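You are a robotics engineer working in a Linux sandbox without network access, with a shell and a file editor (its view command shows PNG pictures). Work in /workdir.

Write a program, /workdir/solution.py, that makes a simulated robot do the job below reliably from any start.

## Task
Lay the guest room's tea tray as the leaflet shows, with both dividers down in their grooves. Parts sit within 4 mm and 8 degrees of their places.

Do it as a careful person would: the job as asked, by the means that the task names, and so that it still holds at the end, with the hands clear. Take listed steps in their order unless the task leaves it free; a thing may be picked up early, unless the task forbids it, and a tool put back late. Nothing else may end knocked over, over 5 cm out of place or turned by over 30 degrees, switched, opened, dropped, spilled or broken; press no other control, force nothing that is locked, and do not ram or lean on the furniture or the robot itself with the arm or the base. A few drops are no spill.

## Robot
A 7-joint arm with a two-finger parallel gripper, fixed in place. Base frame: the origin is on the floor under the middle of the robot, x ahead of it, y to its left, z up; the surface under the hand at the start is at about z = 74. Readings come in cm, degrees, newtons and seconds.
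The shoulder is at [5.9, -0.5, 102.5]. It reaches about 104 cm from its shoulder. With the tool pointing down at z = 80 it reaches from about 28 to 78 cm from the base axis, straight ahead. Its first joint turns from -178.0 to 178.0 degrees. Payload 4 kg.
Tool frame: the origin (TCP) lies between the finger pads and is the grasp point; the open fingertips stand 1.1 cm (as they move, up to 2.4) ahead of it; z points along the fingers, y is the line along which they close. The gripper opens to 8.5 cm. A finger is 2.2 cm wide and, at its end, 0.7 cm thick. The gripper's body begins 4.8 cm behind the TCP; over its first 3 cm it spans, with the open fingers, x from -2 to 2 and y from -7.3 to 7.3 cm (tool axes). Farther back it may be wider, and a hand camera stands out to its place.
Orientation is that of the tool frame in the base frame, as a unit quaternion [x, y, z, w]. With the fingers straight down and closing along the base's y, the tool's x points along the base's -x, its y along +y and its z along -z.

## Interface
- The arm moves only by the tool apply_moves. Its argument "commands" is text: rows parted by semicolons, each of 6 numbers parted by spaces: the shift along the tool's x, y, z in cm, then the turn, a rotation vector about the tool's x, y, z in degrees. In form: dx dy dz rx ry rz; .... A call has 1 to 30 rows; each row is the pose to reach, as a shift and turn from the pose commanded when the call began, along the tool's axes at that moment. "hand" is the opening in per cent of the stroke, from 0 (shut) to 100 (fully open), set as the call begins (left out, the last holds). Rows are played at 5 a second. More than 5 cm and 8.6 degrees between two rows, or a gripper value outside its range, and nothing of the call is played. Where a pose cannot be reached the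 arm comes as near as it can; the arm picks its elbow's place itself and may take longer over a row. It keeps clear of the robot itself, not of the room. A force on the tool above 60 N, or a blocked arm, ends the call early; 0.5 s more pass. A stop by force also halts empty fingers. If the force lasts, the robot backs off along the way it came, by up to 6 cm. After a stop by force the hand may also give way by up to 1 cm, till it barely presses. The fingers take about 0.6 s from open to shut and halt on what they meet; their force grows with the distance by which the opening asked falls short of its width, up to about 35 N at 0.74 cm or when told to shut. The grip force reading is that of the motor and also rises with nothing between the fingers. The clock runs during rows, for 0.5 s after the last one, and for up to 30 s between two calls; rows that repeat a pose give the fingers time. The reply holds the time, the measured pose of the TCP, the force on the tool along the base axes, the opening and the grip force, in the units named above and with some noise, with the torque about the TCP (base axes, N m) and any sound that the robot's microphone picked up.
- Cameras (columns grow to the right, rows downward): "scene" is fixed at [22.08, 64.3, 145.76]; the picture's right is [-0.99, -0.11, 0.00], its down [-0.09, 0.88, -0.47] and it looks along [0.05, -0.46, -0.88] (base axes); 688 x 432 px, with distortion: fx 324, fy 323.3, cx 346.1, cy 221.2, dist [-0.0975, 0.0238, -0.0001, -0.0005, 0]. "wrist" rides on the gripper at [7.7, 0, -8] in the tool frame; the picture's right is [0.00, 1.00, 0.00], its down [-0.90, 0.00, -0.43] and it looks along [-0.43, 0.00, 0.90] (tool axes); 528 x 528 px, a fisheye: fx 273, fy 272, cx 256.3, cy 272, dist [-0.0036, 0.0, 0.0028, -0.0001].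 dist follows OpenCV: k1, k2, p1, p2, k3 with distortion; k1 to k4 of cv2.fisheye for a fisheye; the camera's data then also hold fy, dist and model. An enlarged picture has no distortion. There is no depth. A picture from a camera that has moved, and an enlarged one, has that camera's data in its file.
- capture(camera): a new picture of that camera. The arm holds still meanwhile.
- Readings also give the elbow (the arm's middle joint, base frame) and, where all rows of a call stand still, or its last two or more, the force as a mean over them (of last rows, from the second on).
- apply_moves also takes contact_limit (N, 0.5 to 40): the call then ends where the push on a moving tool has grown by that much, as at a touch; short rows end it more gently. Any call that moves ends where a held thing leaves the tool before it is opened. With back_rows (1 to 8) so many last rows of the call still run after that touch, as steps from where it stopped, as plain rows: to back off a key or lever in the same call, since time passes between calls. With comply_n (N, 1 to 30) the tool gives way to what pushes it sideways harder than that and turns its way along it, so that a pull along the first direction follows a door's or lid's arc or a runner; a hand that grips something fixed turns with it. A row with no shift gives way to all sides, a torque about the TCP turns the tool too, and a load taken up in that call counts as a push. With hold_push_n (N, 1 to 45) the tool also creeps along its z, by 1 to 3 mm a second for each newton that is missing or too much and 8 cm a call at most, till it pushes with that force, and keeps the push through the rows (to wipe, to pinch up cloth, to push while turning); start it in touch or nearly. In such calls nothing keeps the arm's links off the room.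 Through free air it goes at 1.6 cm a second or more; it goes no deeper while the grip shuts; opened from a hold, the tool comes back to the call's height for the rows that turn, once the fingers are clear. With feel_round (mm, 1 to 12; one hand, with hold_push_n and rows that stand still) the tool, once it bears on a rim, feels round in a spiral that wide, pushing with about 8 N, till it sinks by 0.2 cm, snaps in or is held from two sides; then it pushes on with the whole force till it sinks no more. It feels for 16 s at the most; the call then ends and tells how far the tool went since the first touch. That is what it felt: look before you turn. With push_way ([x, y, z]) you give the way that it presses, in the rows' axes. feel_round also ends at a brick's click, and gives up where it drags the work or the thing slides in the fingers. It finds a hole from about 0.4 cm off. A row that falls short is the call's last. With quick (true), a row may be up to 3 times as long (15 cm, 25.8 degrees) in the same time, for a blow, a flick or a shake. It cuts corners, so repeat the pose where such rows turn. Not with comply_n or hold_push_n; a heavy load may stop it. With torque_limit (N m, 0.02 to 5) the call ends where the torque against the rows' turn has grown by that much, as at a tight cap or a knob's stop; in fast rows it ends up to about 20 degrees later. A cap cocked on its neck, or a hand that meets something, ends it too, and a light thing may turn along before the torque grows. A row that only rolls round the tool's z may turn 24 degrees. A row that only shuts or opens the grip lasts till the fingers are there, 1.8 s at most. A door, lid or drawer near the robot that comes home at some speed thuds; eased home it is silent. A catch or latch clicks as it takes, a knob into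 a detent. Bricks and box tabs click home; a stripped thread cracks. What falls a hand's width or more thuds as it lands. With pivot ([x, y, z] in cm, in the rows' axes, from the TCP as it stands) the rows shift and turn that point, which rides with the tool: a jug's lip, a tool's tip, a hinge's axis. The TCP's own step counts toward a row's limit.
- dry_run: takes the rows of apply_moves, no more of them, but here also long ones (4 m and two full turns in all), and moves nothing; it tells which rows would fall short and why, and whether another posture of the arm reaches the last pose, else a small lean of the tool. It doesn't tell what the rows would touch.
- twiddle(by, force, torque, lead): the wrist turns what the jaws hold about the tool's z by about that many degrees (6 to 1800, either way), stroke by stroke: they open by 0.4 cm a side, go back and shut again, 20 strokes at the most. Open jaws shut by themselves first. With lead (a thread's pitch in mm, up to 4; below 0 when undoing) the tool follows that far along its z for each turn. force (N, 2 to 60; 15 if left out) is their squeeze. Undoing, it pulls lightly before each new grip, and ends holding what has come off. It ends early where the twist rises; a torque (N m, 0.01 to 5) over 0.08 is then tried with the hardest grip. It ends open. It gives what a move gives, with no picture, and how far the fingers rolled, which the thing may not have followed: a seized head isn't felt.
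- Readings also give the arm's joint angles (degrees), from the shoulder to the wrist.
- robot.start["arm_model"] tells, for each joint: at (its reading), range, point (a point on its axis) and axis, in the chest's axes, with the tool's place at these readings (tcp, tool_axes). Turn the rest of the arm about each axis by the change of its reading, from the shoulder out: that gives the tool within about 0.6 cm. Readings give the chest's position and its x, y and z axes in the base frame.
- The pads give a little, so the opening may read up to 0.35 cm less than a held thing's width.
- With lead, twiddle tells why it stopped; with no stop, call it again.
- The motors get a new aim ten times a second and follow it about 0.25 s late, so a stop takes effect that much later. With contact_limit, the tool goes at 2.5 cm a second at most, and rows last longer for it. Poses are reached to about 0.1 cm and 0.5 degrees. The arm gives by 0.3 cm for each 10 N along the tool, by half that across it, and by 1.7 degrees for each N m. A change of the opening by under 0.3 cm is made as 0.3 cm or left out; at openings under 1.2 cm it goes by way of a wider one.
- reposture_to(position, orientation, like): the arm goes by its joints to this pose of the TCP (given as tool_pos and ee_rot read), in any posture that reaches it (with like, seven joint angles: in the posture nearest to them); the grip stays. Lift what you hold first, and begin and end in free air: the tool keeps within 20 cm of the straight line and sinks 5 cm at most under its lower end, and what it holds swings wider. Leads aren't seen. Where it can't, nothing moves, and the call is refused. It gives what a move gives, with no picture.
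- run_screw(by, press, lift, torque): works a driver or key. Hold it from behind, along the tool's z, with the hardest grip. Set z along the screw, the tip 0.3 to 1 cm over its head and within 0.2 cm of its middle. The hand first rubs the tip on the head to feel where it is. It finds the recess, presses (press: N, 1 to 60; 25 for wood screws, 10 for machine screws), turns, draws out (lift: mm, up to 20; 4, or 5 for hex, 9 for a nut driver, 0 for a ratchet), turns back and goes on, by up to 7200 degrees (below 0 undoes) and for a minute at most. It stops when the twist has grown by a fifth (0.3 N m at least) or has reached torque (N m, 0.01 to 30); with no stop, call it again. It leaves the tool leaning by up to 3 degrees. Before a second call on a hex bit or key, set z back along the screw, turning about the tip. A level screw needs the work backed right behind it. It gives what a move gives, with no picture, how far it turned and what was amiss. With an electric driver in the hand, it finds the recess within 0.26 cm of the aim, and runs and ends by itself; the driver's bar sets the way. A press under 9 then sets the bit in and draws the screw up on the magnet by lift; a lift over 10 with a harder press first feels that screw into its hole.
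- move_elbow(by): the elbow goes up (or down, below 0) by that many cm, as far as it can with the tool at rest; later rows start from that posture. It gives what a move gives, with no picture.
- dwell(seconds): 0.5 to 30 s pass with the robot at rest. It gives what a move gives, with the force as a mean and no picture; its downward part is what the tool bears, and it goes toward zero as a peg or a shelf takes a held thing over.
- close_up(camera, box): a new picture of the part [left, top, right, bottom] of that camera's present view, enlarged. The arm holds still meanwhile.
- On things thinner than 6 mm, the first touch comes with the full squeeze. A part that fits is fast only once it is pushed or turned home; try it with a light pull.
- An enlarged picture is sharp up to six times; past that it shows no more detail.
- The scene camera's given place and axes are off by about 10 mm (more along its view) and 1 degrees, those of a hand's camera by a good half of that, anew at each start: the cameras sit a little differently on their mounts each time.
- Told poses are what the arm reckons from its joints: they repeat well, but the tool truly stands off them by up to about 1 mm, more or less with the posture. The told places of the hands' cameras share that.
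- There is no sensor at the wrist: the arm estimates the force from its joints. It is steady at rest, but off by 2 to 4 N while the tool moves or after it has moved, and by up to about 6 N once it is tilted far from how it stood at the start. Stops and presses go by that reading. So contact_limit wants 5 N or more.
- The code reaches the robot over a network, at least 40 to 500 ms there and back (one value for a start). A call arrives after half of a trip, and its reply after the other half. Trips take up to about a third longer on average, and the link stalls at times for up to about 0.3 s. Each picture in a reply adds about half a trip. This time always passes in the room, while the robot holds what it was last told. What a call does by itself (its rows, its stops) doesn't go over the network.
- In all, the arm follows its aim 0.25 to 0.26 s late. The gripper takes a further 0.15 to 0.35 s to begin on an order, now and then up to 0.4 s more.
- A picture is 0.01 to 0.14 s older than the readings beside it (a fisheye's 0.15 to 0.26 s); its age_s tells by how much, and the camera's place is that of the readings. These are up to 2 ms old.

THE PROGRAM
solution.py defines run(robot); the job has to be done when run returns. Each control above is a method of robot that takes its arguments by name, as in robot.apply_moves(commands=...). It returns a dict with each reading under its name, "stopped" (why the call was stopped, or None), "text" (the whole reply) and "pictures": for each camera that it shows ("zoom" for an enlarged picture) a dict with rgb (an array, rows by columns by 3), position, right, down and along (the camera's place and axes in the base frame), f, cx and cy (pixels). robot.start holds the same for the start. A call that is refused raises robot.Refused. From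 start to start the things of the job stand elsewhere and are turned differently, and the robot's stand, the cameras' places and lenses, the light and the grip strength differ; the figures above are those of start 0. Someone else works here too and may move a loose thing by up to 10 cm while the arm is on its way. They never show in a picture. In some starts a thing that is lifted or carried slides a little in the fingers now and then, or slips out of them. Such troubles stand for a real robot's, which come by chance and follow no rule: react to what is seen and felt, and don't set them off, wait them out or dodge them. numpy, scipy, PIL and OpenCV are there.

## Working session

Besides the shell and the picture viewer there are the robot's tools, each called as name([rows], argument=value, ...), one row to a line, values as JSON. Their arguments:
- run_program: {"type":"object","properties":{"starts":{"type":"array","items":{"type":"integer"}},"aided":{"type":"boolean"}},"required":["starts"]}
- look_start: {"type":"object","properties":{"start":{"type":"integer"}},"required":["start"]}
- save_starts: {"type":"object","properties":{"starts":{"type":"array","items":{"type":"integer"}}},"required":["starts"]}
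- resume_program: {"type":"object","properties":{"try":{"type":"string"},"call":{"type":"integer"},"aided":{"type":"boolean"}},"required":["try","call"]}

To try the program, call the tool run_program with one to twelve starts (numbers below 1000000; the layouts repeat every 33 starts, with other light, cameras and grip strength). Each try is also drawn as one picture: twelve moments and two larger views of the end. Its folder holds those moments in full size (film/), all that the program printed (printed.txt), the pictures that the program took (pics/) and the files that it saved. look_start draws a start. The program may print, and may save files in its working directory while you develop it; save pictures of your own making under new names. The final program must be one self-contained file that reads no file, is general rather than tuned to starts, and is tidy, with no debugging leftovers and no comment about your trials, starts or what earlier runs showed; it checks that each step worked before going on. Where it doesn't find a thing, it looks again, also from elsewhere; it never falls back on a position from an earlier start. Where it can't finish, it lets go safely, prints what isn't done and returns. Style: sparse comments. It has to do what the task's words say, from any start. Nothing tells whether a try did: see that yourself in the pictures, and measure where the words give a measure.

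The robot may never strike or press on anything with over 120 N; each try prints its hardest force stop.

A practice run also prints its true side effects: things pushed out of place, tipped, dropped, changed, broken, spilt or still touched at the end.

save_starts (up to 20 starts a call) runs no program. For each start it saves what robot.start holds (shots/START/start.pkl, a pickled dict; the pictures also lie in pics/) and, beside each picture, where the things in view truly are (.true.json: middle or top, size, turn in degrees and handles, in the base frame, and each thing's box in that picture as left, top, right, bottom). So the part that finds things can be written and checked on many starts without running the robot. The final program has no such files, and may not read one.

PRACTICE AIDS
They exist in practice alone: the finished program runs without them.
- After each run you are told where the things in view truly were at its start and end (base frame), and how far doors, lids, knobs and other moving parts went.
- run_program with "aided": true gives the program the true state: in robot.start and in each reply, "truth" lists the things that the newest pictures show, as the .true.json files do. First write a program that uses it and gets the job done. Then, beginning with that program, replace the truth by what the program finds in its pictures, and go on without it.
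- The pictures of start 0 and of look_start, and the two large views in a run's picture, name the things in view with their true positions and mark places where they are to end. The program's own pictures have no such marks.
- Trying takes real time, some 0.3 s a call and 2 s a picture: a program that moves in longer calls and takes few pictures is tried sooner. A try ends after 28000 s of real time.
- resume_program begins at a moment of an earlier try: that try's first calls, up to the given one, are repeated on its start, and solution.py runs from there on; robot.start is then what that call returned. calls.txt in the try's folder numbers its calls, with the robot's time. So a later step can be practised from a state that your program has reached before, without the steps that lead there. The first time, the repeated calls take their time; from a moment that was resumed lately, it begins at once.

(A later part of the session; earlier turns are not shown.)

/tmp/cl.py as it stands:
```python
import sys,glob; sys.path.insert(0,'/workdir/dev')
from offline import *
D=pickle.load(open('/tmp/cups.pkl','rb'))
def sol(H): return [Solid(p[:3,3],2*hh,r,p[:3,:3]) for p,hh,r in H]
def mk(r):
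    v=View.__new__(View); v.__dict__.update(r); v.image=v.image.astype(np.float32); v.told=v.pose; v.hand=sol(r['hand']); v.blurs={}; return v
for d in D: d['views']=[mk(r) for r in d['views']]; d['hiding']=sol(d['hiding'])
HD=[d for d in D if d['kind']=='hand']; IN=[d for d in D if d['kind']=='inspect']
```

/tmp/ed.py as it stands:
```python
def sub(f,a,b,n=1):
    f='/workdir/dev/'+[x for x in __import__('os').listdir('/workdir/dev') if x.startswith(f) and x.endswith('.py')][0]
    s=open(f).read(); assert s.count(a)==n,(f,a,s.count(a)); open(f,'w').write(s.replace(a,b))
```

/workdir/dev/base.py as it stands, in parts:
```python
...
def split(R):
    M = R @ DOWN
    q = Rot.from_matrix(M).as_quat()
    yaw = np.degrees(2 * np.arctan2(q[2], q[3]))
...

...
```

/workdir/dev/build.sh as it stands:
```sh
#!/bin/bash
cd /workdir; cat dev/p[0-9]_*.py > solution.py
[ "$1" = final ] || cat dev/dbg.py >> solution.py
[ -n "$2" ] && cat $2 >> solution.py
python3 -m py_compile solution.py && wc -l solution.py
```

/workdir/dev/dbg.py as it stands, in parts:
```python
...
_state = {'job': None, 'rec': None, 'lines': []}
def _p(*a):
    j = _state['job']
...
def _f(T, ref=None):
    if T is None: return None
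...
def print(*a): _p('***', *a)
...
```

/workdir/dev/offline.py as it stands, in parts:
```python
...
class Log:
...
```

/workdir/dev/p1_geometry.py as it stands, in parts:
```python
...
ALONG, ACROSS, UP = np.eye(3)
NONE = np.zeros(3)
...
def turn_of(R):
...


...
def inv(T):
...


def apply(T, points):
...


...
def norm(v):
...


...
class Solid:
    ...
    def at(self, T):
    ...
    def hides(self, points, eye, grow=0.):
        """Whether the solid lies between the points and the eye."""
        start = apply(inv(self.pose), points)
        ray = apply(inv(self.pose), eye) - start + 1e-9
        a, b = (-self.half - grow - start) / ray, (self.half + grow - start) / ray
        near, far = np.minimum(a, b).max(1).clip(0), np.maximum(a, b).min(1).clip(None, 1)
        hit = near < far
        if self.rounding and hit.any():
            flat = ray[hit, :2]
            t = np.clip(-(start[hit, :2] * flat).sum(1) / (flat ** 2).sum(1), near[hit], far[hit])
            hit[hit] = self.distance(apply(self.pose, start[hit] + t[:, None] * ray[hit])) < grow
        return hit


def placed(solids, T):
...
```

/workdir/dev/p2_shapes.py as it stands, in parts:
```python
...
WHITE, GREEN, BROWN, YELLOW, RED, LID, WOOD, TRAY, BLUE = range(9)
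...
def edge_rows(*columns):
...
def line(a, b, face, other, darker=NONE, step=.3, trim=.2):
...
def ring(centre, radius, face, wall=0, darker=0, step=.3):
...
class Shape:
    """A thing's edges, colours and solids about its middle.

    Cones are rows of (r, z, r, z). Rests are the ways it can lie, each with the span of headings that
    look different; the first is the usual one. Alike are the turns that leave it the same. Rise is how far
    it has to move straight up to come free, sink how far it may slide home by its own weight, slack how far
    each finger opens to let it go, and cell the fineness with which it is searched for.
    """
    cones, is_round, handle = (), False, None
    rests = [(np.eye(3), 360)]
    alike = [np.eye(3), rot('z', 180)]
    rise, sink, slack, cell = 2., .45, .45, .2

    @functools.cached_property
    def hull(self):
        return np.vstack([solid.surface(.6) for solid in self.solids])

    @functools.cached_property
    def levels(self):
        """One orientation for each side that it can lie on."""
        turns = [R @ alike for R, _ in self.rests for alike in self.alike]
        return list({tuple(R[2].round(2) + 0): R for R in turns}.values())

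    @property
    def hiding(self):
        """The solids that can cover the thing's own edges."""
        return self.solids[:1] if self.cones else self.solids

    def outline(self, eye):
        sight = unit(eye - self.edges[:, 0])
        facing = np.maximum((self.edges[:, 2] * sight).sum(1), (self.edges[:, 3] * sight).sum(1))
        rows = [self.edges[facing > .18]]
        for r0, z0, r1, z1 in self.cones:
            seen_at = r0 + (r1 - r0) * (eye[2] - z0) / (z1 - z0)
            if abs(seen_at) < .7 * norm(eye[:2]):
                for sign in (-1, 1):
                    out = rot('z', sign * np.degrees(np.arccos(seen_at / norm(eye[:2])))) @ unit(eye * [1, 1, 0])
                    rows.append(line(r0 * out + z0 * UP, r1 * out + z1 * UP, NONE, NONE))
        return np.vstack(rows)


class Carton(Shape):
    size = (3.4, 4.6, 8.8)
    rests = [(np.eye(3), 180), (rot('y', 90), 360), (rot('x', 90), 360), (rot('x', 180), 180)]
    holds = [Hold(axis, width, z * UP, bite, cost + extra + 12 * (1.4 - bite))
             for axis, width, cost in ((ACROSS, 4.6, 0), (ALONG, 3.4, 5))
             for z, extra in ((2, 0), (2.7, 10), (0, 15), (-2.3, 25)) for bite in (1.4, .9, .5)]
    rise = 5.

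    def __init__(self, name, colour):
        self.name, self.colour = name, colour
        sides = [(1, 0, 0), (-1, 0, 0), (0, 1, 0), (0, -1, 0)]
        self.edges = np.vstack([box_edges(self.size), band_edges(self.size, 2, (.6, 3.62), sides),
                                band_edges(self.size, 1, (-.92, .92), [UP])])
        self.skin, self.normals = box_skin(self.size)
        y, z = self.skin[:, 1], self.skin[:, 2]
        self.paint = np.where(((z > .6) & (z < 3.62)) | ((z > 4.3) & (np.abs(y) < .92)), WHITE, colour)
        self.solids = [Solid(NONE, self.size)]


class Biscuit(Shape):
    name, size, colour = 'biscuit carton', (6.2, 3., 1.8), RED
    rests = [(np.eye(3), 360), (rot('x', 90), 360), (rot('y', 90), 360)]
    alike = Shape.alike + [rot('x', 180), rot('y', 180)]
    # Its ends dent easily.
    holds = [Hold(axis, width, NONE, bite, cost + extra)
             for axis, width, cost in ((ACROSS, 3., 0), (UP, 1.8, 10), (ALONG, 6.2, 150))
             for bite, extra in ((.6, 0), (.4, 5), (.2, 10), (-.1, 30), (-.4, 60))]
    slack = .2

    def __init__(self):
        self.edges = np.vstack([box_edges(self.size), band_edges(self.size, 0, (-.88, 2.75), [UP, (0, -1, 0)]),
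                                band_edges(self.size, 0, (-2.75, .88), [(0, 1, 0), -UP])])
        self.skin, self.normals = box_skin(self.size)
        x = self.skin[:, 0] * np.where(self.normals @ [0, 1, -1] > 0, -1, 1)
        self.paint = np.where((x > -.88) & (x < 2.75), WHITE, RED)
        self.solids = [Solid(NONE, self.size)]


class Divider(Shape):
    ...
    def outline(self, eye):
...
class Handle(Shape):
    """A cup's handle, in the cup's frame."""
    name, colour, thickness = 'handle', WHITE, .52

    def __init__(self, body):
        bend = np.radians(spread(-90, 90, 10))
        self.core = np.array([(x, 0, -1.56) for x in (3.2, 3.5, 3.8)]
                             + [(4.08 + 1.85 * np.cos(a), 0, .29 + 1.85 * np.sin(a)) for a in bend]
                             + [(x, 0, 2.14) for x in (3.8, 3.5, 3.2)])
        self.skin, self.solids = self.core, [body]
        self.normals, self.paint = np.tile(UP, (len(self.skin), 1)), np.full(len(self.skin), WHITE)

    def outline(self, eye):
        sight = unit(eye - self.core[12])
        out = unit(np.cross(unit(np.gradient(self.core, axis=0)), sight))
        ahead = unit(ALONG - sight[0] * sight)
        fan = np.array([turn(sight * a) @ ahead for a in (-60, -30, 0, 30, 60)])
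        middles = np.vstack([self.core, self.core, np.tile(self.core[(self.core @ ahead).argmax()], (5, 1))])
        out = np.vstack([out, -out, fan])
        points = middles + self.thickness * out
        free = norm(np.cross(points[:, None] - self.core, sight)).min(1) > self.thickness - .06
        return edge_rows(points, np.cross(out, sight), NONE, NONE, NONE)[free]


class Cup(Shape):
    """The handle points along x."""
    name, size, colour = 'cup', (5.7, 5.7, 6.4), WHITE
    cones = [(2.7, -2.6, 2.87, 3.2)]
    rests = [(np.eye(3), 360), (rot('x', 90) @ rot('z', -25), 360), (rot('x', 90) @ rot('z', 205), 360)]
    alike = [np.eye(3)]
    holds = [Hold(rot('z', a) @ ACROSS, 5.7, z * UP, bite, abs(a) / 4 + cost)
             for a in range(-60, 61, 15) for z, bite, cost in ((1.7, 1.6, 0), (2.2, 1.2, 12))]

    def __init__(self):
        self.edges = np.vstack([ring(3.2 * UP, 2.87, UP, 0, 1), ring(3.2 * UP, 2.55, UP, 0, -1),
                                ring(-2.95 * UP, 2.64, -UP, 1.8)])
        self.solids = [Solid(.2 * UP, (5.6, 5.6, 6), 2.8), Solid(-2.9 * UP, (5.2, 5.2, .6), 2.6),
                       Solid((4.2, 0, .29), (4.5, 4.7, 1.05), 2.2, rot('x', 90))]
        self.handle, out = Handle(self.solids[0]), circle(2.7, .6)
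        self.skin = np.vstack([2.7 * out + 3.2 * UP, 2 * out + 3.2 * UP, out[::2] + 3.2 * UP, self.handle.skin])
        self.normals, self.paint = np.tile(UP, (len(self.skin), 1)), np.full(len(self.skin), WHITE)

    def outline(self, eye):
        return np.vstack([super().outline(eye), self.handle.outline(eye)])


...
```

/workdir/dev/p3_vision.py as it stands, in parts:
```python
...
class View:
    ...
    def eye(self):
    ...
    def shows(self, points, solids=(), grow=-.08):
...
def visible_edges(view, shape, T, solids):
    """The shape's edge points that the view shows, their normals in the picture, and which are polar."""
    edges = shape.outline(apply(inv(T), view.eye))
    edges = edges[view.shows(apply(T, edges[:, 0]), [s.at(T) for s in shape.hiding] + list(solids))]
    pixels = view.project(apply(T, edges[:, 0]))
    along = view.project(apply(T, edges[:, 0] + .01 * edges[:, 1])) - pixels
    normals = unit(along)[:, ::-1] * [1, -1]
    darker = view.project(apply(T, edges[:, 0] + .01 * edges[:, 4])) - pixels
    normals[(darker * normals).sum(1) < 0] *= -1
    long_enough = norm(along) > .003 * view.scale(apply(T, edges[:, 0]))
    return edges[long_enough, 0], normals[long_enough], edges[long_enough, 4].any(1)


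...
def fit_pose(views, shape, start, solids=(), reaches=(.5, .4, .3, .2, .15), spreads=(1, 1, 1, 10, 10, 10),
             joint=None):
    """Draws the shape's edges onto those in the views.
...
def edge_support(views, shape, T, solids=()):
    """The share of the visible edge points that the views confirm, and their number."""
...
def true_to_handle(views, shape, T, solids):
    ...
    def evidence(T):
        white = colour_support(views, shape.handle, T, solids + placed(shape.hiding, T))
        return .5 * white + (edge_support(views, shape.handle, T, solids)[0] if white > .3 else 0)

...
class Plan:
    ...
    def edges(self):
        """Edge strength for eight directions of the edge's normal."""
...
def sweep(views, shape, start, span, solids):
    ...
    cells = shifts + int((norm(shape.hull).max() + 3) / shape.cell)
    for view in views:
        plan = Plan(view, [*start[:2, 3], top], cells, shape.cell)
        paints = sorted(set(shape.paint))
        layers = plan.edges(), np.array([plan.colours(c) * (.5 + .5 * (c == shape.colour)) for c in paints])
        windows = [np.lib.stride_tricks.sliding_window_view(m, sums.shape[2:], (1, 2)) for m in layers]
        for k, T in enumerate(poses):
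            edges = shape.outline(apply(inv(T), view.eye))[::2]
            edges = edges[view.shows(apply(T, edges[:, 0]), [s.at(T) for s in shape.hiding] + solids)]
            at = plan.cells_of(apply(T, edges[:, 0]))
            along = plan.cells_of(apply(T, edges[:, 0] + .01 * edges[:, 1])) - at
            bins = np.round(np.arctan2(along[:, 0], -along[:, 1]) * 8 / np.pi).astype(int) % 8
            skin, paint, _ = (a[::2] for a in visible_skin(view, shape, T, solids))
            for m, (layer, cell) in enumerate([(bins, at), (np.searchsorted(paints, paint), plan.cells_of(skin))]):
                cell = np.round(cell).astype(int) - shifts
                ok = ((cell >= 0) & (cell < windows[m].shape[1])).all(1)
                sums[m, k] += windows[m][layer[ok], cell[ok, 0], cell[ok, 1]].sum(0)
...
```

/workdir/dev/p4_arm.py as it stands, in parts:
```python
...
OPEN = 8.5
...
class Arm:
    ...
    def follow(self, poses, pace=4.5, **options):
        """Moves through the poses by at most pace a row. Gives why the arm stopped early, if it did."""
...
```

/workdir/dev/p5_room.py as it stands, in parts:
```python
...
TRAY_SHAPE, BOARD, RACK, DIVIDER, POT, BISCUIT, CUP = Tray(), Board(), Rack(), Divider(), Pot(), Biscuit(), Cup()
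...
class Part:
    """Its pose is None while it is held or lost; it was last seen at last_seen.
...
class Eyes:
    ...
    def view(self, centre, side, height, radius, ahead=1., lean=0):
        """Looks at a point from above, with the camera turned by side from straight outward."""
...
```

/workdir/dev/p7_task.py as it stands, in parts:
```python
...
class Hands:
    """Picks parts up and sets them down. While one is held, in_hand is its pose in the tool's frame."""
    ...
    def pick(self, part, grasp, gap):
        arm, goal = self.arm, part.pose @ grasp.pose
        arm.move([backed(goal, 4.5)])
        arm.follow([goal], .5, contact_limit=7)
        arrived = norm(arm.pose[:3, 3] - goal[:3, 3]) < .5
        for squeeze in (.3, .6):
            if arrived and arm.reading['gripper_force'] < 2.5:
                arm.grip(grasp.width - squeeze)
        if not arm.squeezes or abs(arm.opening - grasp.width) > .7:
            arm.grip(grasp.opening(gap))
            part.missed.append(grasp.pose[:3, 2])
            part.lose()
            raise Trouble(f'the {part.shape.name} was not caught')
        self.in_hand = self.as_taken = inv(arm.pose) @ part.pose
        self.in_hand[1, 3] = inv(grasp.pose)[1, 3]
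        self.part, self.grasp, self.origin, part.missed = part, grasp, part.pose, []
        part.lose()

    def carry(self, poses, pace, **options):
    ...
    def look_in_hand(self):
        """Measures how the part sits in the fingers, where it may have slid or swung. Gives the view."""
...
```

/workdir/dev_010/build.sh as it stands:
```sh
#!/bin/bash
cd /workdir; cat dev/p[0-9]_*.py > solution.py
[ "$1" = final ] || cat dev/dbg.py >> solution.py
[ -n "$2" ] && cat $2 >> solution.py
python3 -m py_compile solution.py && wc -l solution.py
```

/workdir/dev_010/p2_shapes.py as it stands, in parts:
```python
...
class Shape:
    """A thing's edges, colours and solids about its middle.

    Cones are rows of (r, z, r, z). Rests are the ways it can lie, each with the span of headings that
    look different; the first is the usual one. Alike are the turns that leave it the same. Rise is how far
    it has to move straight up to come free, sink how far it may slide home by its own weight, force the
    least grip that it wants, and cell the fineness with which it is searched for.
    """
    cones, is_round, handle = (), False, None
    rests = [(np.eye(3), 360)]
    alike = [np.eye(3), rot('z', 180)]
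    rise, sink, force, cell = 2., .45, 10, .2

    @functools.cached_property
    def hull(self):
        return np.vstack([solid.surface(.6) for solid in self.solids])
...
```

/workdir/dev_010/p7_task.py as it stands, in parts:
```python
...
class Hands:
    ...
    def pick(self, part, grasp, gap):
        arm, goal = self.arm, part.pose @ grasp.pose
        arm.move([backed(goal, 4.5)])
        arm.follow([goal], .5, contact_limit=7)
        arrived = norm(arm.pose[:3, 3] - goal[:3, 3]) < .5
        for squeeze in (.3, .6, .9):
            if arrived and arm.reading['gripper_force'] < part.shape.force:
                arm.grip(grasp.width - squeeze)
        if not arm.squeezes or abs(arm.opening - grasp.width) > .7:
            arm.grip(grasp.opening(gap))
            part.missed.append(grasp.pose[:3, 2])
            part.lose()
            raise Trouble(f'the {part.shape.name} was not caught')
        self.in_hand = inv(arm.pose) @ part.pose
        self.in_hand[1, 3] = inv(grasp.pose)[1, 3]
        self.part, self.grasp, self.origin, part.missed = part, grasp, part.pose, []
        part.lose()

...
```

View /tmp/a.png

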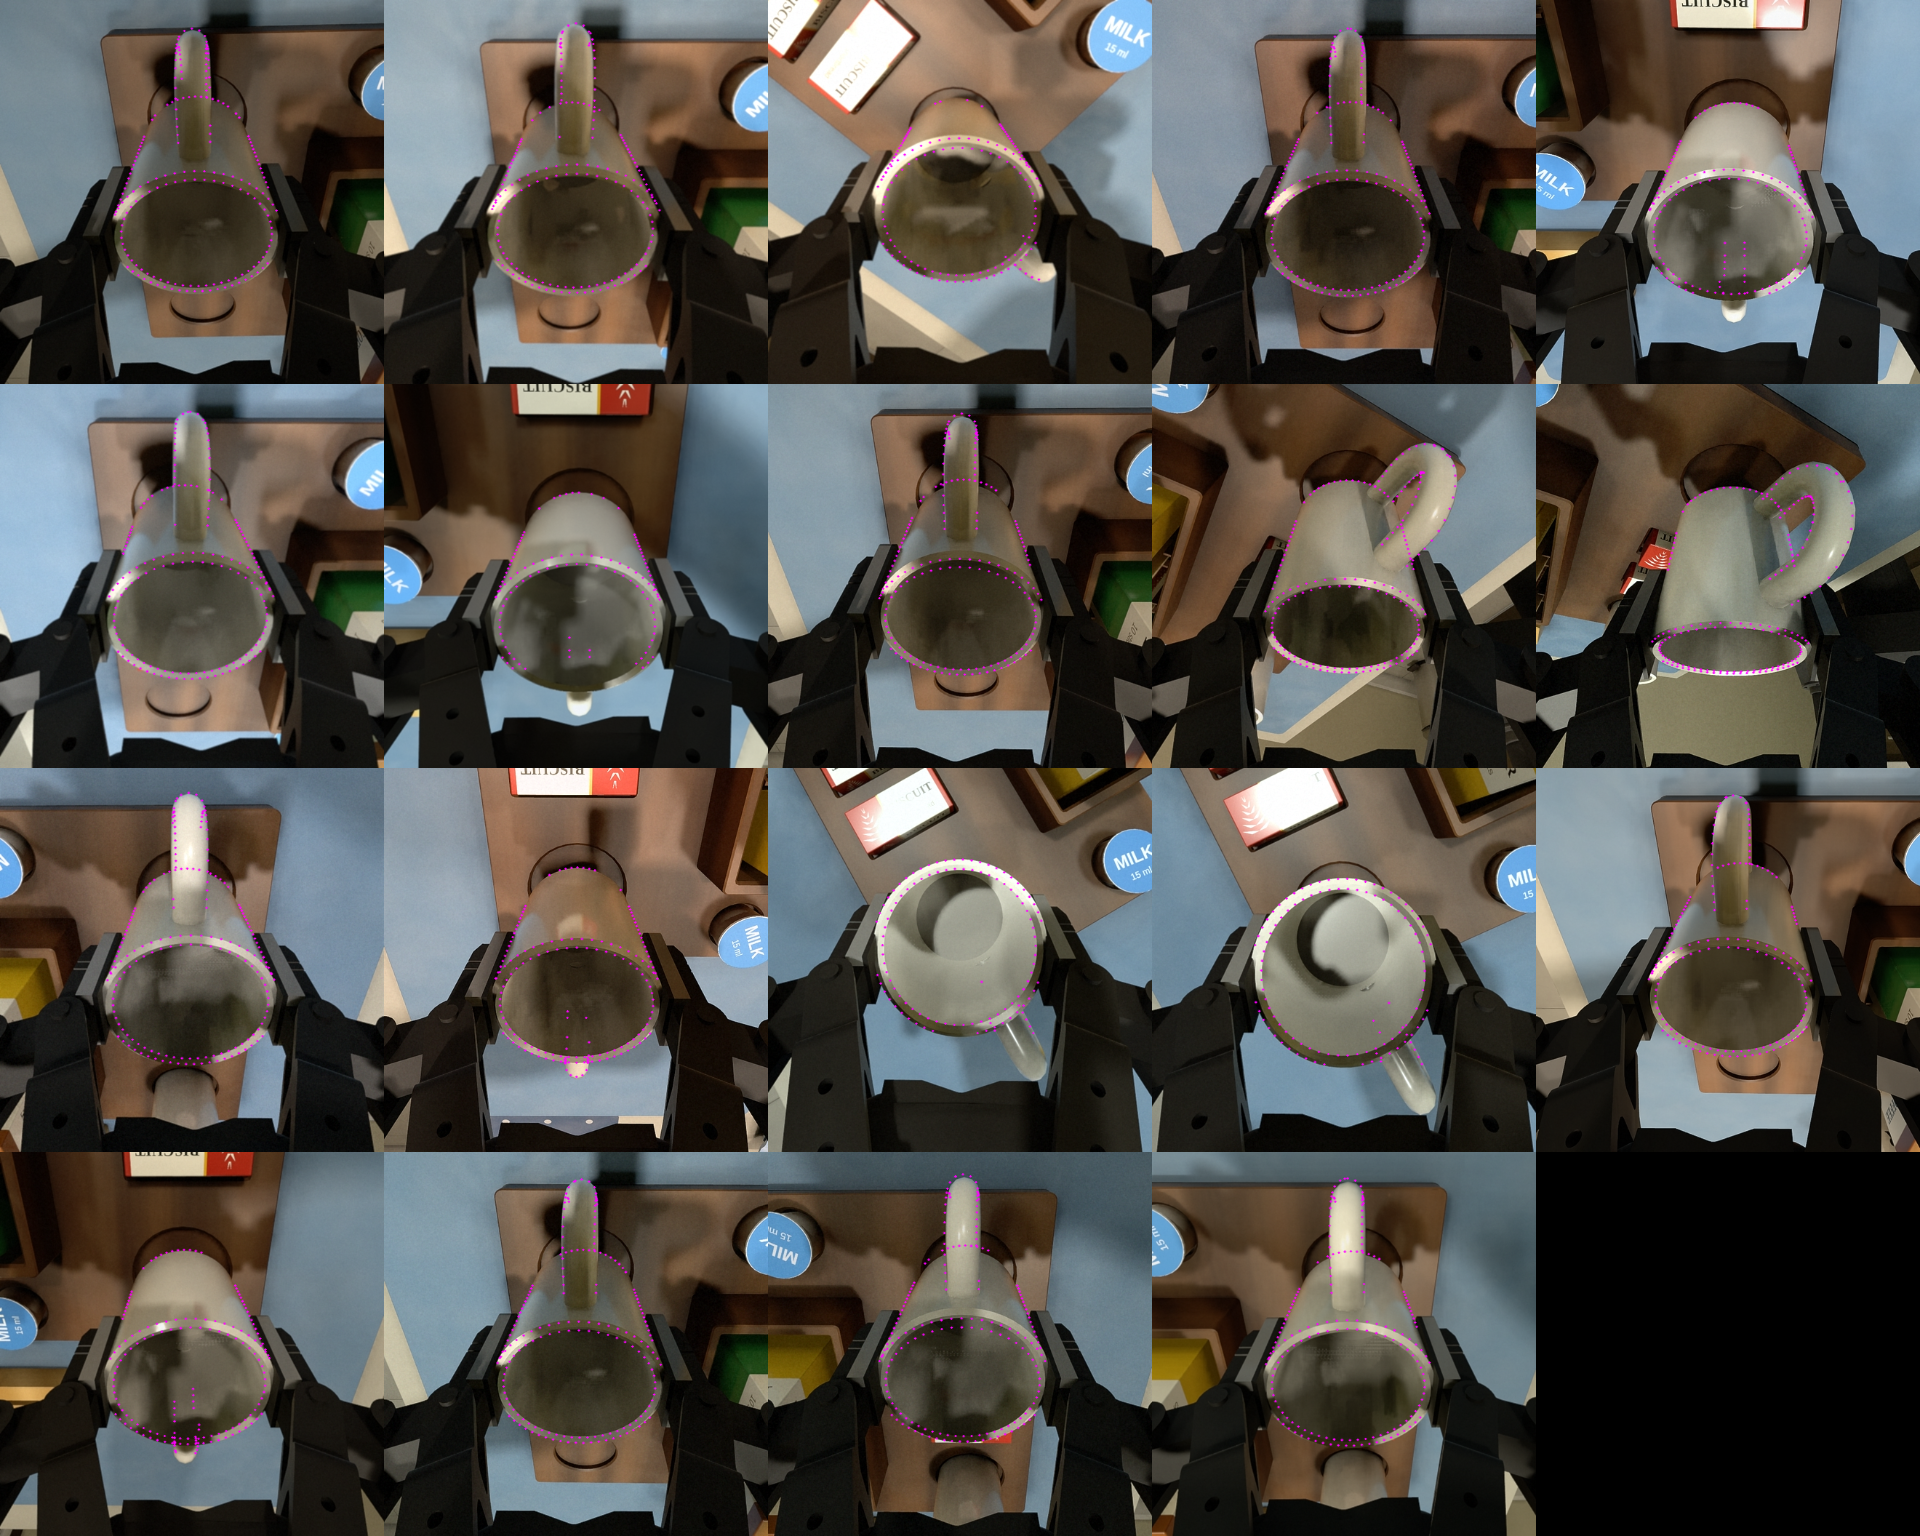

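```bash
cd /workdir; python3 - <<'E'
import sys; sys.path.insert(0,'/tmp')
from ed import sub
sub('p1',"t[:, None] * ray[hit])) < grow","t[:, None] * ray[hit])) < grow + .001")
sub('p2',"""    @property
    def hiding(self):
        \"\"\"The solids that can cover the thing's own edges.\"\"\"
        return self.solids[:1] if self.cones else self.solids

""","")
sub('p2',"""                    rows.append(line(r0 * out + z0 * UP, r1 * out + z1 * UP, NONE, NONE))
        return np.vstack(rows)
""","""                    rows.append(line(r0 * out + z0 * UP, r1 * out + z1 * UP, NONE, NONE))
        return self.uncovered(np.vstack(rows), eye)

    def uncovered(self, rows, eye):
        return rows[~self.solids[0].hides(rows[:, 0], eye, -.08)] if self.cones else rows
""")
sub('p2',"""    name, colour, thickness = 'handle', WHITE, .52

    def __init__(self, body):""","""    name, colour, thickness = 'handle', WHITE, .52

    def __init__(self, body):""")
sub('p2',"""        self.skin, self.solids = self.core, [body]
""","""        self.skin, self.body = self.core, body
""")
sub('p2',"""        return edge_rows(points, np.cross(out, sight), NONE, NONE, NONE)[free]""","""        return edge_rows(points, np.cross(out, sight), NONE, NONE, NONE)[free & ~self.body.hides(points, eye, -.08)]""")
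sub('p2',"""    cones = [(2.7, -2.6, 2.87, 3.2)]""","""    cones = [(2.7, -2.6, 2.9, 3.2)]""")
sub('p2',"""        self.edges = np.vstack([ring(3.2 * UP, 2.87, UP, 0, 1), ring(3.2 * UP, 2.55, UP, 0, -1),
                                ring(-2.95 * UP, 2.64, -UP, 1.8)])
""","""        self.edges = np.vstack([ring(3.2 * UP, 2.9, UP, 0, 1), ring(3.2 * UP, 2.54, UP, 0, -1),
                                ring(-2.95 * UP, 2.64, -UP, 1.8)])
        self.bottom = ring(-2.6 * UP, 2.35, UP, step=.4)
""")
sub('p2',"""        return np.vstack([super().outline(eye), self.handle.outline(eye)])""","""        at_rim = self.bottom[:, 0] + (eye - self.bottom[:, 0]) * 5.8 / max(eye[2] + 2.6, .1)
        return np.vstack([super().outline(eye), self.handle.outline(eye), self.bottom[norm(at_rim[:, :2]) < 2.4]])""")
sub('p3',"edges = edges[view.shows(apply(T, edges[:, 0]), [s.at(T) for s in shape.hiding] + list(solids))]","edges = edges[view.shows(apply(T, edges[:, 0]), solids)]")
sub('p3',"edges = edges[view.shows(apply(T, edges[:, 0]), [s.at(T) for s in shape.hiding] + solids)]","edges = edges[view.shows(apply(T, edges[:, 0]), solids)]")
sub('p3',"solids + placed(shape.hiding, T))","solids + [shape.handle.body.at(T)])")
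sub('p2',"""        return rows[~self.solids[0].hides(rows[:, 0], eye, -.08)] if self.cones else rows
""","""        for solid in self.solids[:1] if self.cones else self.solids:
            rows = rows[~solid.hides(rows[:, 0], eye, -.08)]
        return rows
""")
sub('p2',"""        return self.uncovered(np.vstack(rows), eye)

    def uncovered(self, rows, eye):
""","""        rows = np.vstack(rows)
""")
E
sed -n 98,122p dev/p2_shapes.py
cat > /tmp/c4.py <<'E'
exec(open('/tmp/cl.py').read())
g=Log('012_start0'); h=g.job.hands
np.set_printoptions(linewidth=200,precision=2,suppress=True)
def test(tag):
    rows=[]
    for d in HD:
        class G: width=d['width']
        h.part=Part(CUP); h.grasp=G; h.in_hand=h.as_taken=d['taken']
        class E: look=staticmethod(lambda *a:d['views'][0])
        class Rm: hiding=staticmethod(lambda *a:d['hiding'])
        h.eyes=E; h.room=Rm
        h.arm.reading=dict(tool_pos=d['tool'][:3,3],ee_rot=Rotation.from_matrix(d['tool'][:3,:3]).as_quat())
        try: h.look_in_hand()
        except Trouble: rows.append([9]*8); continue
        T,t=h.in_hand,d['taken']
        rows.append([*(T-t)[:3,3],*turn_of(T[:3,:3]@t[:3,:3].T),edge_support(d['views'],CUP,d['tool']@T,d['hiding'])[0],edge_support(d['views'],CUP,d['tool']@t,d['hiding'])[0]])
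    R=np.array(rows); print(tag,'hand median abs',np.median(abs(R),0),'mean',R.mean(0),'min sup',R[:,6].min())
    for d,r in zip(HD,R):
        if abs(r[:3]).max()>.2 or abs(r[3:6]).max()>2.5: print('    ',d['run'],d['k'],r)
    rows=[]
    for d in IN:
        T=fit_pose(d['views'],CUP,d['goal'],d['hiding'],(.5,.4,.3,.2,.15,.1),(.3,.3,.3,5,5,5)); q=inv(d['goal'])@T
        rows.append([*q[:3,3],*turn_of(q[:3,:3]),edge_support(d['views'],CUP,T,d['hiding'])[0]])
    R=np.array(rows); print(tag,'inspect rms',np.sqrt((R**2).mean(0)),'min',R[:,6].min())
for po,pi in ((1,-1),(0,-1),(0,0)):
    CUP.edges=np.vstack([ring(3.2*UP,2.9,UP,0,po),ring(3.2*UP,2.54,UP,0,pi),ring(-2.95*UP,2.64,-UP,1.8)]); test((po,pi))
E
python3 /tmp/c4.py
```

```text
        turns = [R @ alike for R, _ in self.rests for alike in self.alike]
        return list({tuple(R[2].round(2) + 0): R for R in turns}.values())

    def outline(self, eye):
        sight = unit(eye - self.edges[:, 0])
        facing = np.maximum((self.edges[:, 2] * sight).sum(1), (self.edges[:, 3] * sight).sum(1))
        rows = [self.edges[facing > .18]]
        for r0, z0, r1, z1 in self.cones:
            seen_at = r0 + (r1 - r0) * (eye[2] - z0) / (z1 - z0)
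            if abs(seen_at) < .7 * norm(eye[:2]):
                for sign in (-1, 1):
                    out = rot('z', sign * np.degrees(np.arccos(seen_at / norm(eye[:2])))) @ unit(eye * [1, 1, 0])
                    rows.append(line(r0 * out + z0 * UP, r1 * out + z1 * UP, NONE, NONE))
        rows = np.vstack(rows)
        for solid in self.solids[:1] if self.cones else self.solids:
            rows = rows[~solid.hides(rows[:, 0], eye, -.08)]
        return rows


class Carton(Shape):
    size = (3.4, 4.6, 8.8)
    rests = [(np.eye(3), 180), (rot('y', 90), 360), (rot('x', 90), 360), (rot('x', 180), 180)]
    holds = [Hold(axis, width, z * UP, bite, cost + extra + 12 * (1.4 - bite))
             for axis, width, cost in ((ACROSS, 4.6, 0), (ALONG, 3.4, 5))
             for z, extra in ((2, 0), (2.7, 10), (0, 15), (-2.3, 25)) for bite in (1.4, .9, .5)]
(1, -1) hand median abs [0.01 0.03 0.04 0.23 0.22 0.22 0.71 0.65] mean [-0.01 -0.   -0.02 -0.09 -0.61  0.24  0.7   0.65] min sup 0.5315372691093628
     010_start13 239 [-0.02 -0.06 -0.13  0.44 -2.59 -2.36  0.64  0.49]
     010_start7 231 [-0.1   0.01  0.03 -0.02 -3.78  0.02  0.66  0.54]
     010_start7 233 [-0.1  -0.    0.03 -0.24 -3.69  0.05  0.66  0.61]
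     012_start10 222 [ 0.25  0.04 -0.34  0.35  1.92  3.04  0.53  0.6 ]
     012_start15 218 [-0.1   0.02  0.08 -0.17 -4.67 -0.09  0.75  0.52]
     012_start15 220 [-0.11  0.02  0.07 -0.14 -4.54 -0.04  0.73  0.49]
(1, -1) inspect rms [0.11 0.08 0.04 0.1  0.15 0.83 0.87] min 0.8254771923639629
(0, -1) hand median abs [0.01 0.03 0.04 0.22 0.2  0.22 0.76 0.7 ] mean [-0.01 -0.    0.01 -0.15 -0.52  0.24  0.76  0.7 ] min sup 0.6742819100293072
     010_start7 231 [-0.1   0.01  0.03  0.03 -3.78  0.22  0.74  0.6 ]
     010_start7 233 [-0.1  -0.01  0.03 -0.06 -3.63  0.06  0.73  0.63]
     012_start15 218 [-0.1   0.03  0.08 -0.35 -4.68 -0.18  0.77  0.58]
     012_start15 220 [-0.11  0.02  0.07 -0.2  -4.51 -0.09  0.73  0.59]
(0, -1) inspect rms [0.11 0.08 0.04 0.1  0.14 0.84 0.87] min 0.8344200289249263
(0, 0) hand median abs [0.01 0.03 0.04 0.21 0.19 0.24 0.79 0.72] mean [-0.01 -0.    0.01 -0.14 -0.51  0.23  0.79  0.72] min sup 0.6944222230227108
     010_start7 231 [-0.1   0.01  0.03  0.04 -3.73  0.    0.75  0.58]
     010_start7 233 [-0.1  -0.01  0.03 -0.02 -3.61  0.07  0.74  0.63]
     012_start15 218 [-0.1   0.03  0.08 -0.35 -4.67 -0.16  0.78  0.59]
     012_start15 220 [-0.11  0.02  0.07 -0.19 -4.53 -0.08  0.72  0.58]
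(0, 0) inspect rms [0.08 0.07 0.05 0.13 0.15 0.64 0.87] min 0.5021205731048588
```

```bash
cd /workdir; python3 - <<'E'
import sys; sys.path.insert(0,'/tmp')
from ed import sub
sub('p2',"ring(3.2 * UP, 2.9, UP, 0, 1)","ring(3.2 * UP, 2.9, UP)")
sub('p2',"""slack how far
    each finger opens to let it go, and cell the fineness with which it is searched for.""","""force the
    least grip that it wants, slack how far each finger opens to let it go, and cell the fineness with which
    it is searched for.""")
sub('p2',"rise, sink, slack, cell = 2., .45, .45, .2","rise, sink, force, slack, cell = 2., .45, 10, .45, .2")
sub('p2',"    rise = 5.\n","    rise, force = 5., 3\n")
sub('p2',"    slack = .2\n","    force, slack = 3, .2\n")
sub('p7',"arm.reading['gripper_force'] < 2.5:","arm.reading['gripper_force'] < part.shape.force:")
E
cat /tmp/reg.py; (python3 /tmp/reg.py 012_start0 012_start1 012_start3 012_start10 010_start2 010_start4 010_start5 > /tmp/o1 2>&1 & python3 /tmp/reg.py 012_start11 012_start14 012_start15 010_start6 010_start7 010_start8 010_start12 010_start13 > /tmp/o2 2>&1; wait); cat /tmp/o1 /tmp/o2
```

```text
import sys; sys.path.insert(0,'/workdir/dev')
from offline import *
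import glob
for run in sys.argv[1:]:
    try: g=Log(run)
    except Exception as ex: print(run,'skip'); continue
    r=g.room; e=g.job.eyes; true=[(p.shape,p.pose) for p in r.parts]; rack=r.rack
    for p in r.parts: p.pose=None
    r.rack=None
    vs=[v for i,v in g.views(1,int([l for l in g.tr if 'search' in l][0].split()[0]))][-3:]
    t=time.time(); c=r.board[:3,3]
    r.rack=e.search(RACK,vs,c,45); out=['rack %.2f'%offset(RACK,r.rack,rack)[0] if r.rack is not None else 'RACK NONE']
    for p in r.parts:
        T=e.search(p.shape,vs,c,54)
        if T is None: out.append(p.shape.name+' NONE'); continue
        d=min([offset(p.shape,T,G) for s,G in true if s is p.shape and G is not None],default=(9,9))
        out.append('%.2f'%e.credit(p.shape,vs,T,r.hiding(T[:3,3]))+('' if d[0]<.4 and d[1]<6 else ' %s OFF %.1f %.0f'%(p.shape.name,*d)))
        p.pose=T
    print(run,*out,'%.0fs'%(time.time()-t))
012_start0 rack 0.04 1.26 1.24 1.25 1.26 1.27 1.20 1.22 1.27 1.26 1.26 1.27 14s
012_start1 rack 0.02 1.27 1.26 1.22 1.26 1.28 1.21 1.22 1.26 1.26 1.21 1.26 13s
012_start3 rack 0.02 1.27 1.19 1.27 1.24 1.18 1.22 1.19 1.20 1.26 1.27 1.26 11s
012_start10 rack 0.01 1.25 1.24 1.27 1.29 1.28 1.27 1.19 1.18 1.26 1.27 1.26 11s
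010_start2 rack 0.04 1.27 1.25 1.26 1.26 1.28 1.21 1.26 1.28 1.28 1.28 1.27 13s
010_start4 rack 0.02 1.21 1.20 1.25 1.22 1.24 1.10 1.09 milk pot OFF 1.0 1 1.28 1.19 1.22 1.23 14s
010_start5 rack 0.05 1.24 1.23 1.22 1.26 1.18 1.22 1.14 1.21 1.27 1.22 1.22 22s
012_start11 rack 0.02 1.26 1.22 1.27 1.22 1.26 1.24 1.17 1.21 1.28 1.23 1.22 14s
012_start14 rack 0.03 1.26 1.22 1.25 1.27 1.31 1.22 1.17 1.25 1.22 1.24 1.25 11s
012_start15 rack 0.00 1.25 1.23 1.30 1.26 1.28 1.26 1.23 1.15 biscuit carton OFF 0.8 1 1.28 1.25 1.26 13s
010_start6 rack 0.05 1.24 1.23 1.26 1.24 1.20 1.22 1.23 1.19 1.21 1.25 1.25 12s
010_start7 rack 0.03 1.27 1.27 1.23 1.21 1.24 1.15 1.22 1.27 1.17 1.25 1.27 12s
010_start8 rack 0.04 1.23 1.23 1.29 1.24 1.27 1.23 1.23 1.25 1.28 1.27 1.26 12s
010_start12 rack 0.03 1.27 1.22 1.28 1.24 1.30 1.23 1.18 1.21 1.28 1.27 1.27 13s
010_start13 rack 0.01 1.24 1.23 1.27 1.26 1.21 1.25 1.21 1.17 1.24 1.19 1.24 12s
```

```bash
cd /workdir; grep -E 'biscuit' runs/012_start15/trace.txt | cut -c1-150 | head -8; grep -E 'milk' runs/010_start4/trace.txt | cut -c1-150 | head; sed -i "s/OFF %.1f %.0f'%(p.shape.name,\*d)/OFF %.1f %.0f %s'%(p.shape.name,*d,fmt(T,r.tray))/" /tmp/reg.py; python3 /tmp/reg.py 012_start15 010_start4
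```

```text
 17    27  search biscuit carton [-18.49 -17.47 0.89 | -0.0 -0.0 71.8] 0.91 0.80 0.8s
 17    27  search biscuit carton [33.58 -10.73 0.89 | 0.0 0.0 -89.7] 0.93 0.97 0.7s
153   297  plan biscuit carton cost 2/0 w 3.0 gap 0.90 lean 0 0 twist -28 12 to [-2.40 -5.00 1.90 | 0.0 0.0 90.0] 0.1s
156   303  refit biscuit carton [-18.49 -17.49 0.89 | -0.0 -0.0 71.8] 0.91/103
170   329  INSPECT left biscuit carton OK [0.06 -0.11 -0.00 | -0.0 -0.0 -0.6] 0.91/194 tray [-0.01 -0.01 0.01 | -0.0 0.0 0.1] 0.86/345
172   332  plan biscuit carton cost 24/0 w 3.0 gap 0.90 lean 0 0 twist 49 18 to [2.40 -5.00 1.90 | 0.0 0.0 -90.0] 0.2s
175   339  refit biscuit carton [33.59 -10.71 0.89 | 0.0 0.0 -89.7] 0.85/100
189   365  INSPECT right biscuit carton OK [0.02 0.07 -0.00 | -0.0 -0.0 179.7] 0.87/194 tray [-0.01 0.03 0.00 | -0.0 0.0 -0.3] 0.89/318
 17    35  search milk pot [23.30 -14.82 1.25 | 0.0 -0.0 45.0] 0.73 0.84 0.6s
 17    35  search milk pot [-40.61 -13.12 0.32 | -2.4 3.7 44.9] 0.83 0.58 1.8s
116   282  plan milk pot cost 1/0 w 3.8 gap 0.90 lean 0 0 twist 42 55 to [-12.40 5.80 2.05 | 0.0 0.0 20.0] 0.3s
119   288  refit milk pot [-40.49 -13.03 0.67 | -10.6 -11.1 47.5] 0.86/61
119   288  plan milk pot cost 10/0 w 3.8 gap 0.90 lean 8 8 twist 59 79 to [-12.40 5.80 2.05 | 0.0 0.0 20.0] 0.3s
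122   293  refit milk pot [-40.41 -13.01 0.68 | -12.8 -13.9 48.2] 0.84/63
138   327  INSPECT left milk pot OK [0.10 -0.00 -0.03 | -0.8 -0.2 19.7] 0.89/135 tray [0.01 0.01 0.01 | 0.0 0.0 -0.0] 0.85/248
140   332  plan milk pot cost 0/0 w 3.8 gap 0.90 lean 0 0 twist 89 81 to [12.40 5.80 2.05 | 0.0 0.0 60.0] 0.5s
143   342  refit milk pot [23.25 -14.80 1.24 | -0.0 -0.0 44.9] 0.83/83
157   373  INSPECT right milk pot OK [0.02 -0.18 -0.15 | -0.4 0.5 0.0] 0.90/129 tray [0.03 -0.05 -0.00 | -0.0 0.0 -0.0] 0.82/209
012_start15 rack 0.00 1.25 1.23 1.30 1.26 1.28 1.26 1.23 1.15 biscuit carton OFF 0.8 1 [-18.89 -17.68 0.23 | 0.8 -0.7 71.5] 1.28 1.25 1.26 9s
010_start4 rack 0.02 1.21 1.20 1.25 1.22 1.24 1.10 1.09 milk pot OFF 1.0 1 [-40.21 -12.90 1.17 | -2.7 2.8 44.9] 1.28 1.19 1.22 1.23 10s
```

```bash
cd /workdir; cat > dev/x3.py <<'E'


_CAP = 1500
_bring = Hands.bring
def _dropping(self, goal):
    st = _state.setdefault('drop', {})
    if st.get('rec') is not _state['rec']:
        rng = np.random.default_rng(int(abs(self.room.tray[0, 3] * 1e4)))
        st.update(rec=_state['rec'], rng=rng, n=0, todo=dict(zip(rng.choice(['divider', 'divider', 'tea', 'coffee', 'sugar', 'milk', 'biscuit', 'cup'], 3, replace=False), rng.uniform(.25, 1.1, 3))))
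        _p('*** drops', st['todo'])
    name = self.part.shape.name.split()[0]
    if name in st['todo'] and (name in ('tea', 'coffee', 'sugar') or st['rng'].random() < .6 or st.get(name)):
        route = self.planner.route(goal @ inv(self.in_hand), apply(self.in_hand, self.part.shape.hull))
        cut = max(2, int(len(route) * st['todo'].pop(name)))
        self.carry(route[:cut], 2.3)
        self.arm.follow(route[cut:cut + 2] or route[-1:], 2.3, hand=round(100 * (self.grasp.width + .35) / OPEN, 1))
        _p('*** dropped', name, _f(self.arm.pose @ self.in_hand, self.room.tray))
        self.carry([self.arm.pose], 1)
    st[name] = True
    return _bring(self, goal)
Hands.bring = _dropping
E
bash dev/build.sh dev dev/x3.py
```

```text
1750 solution.py
```

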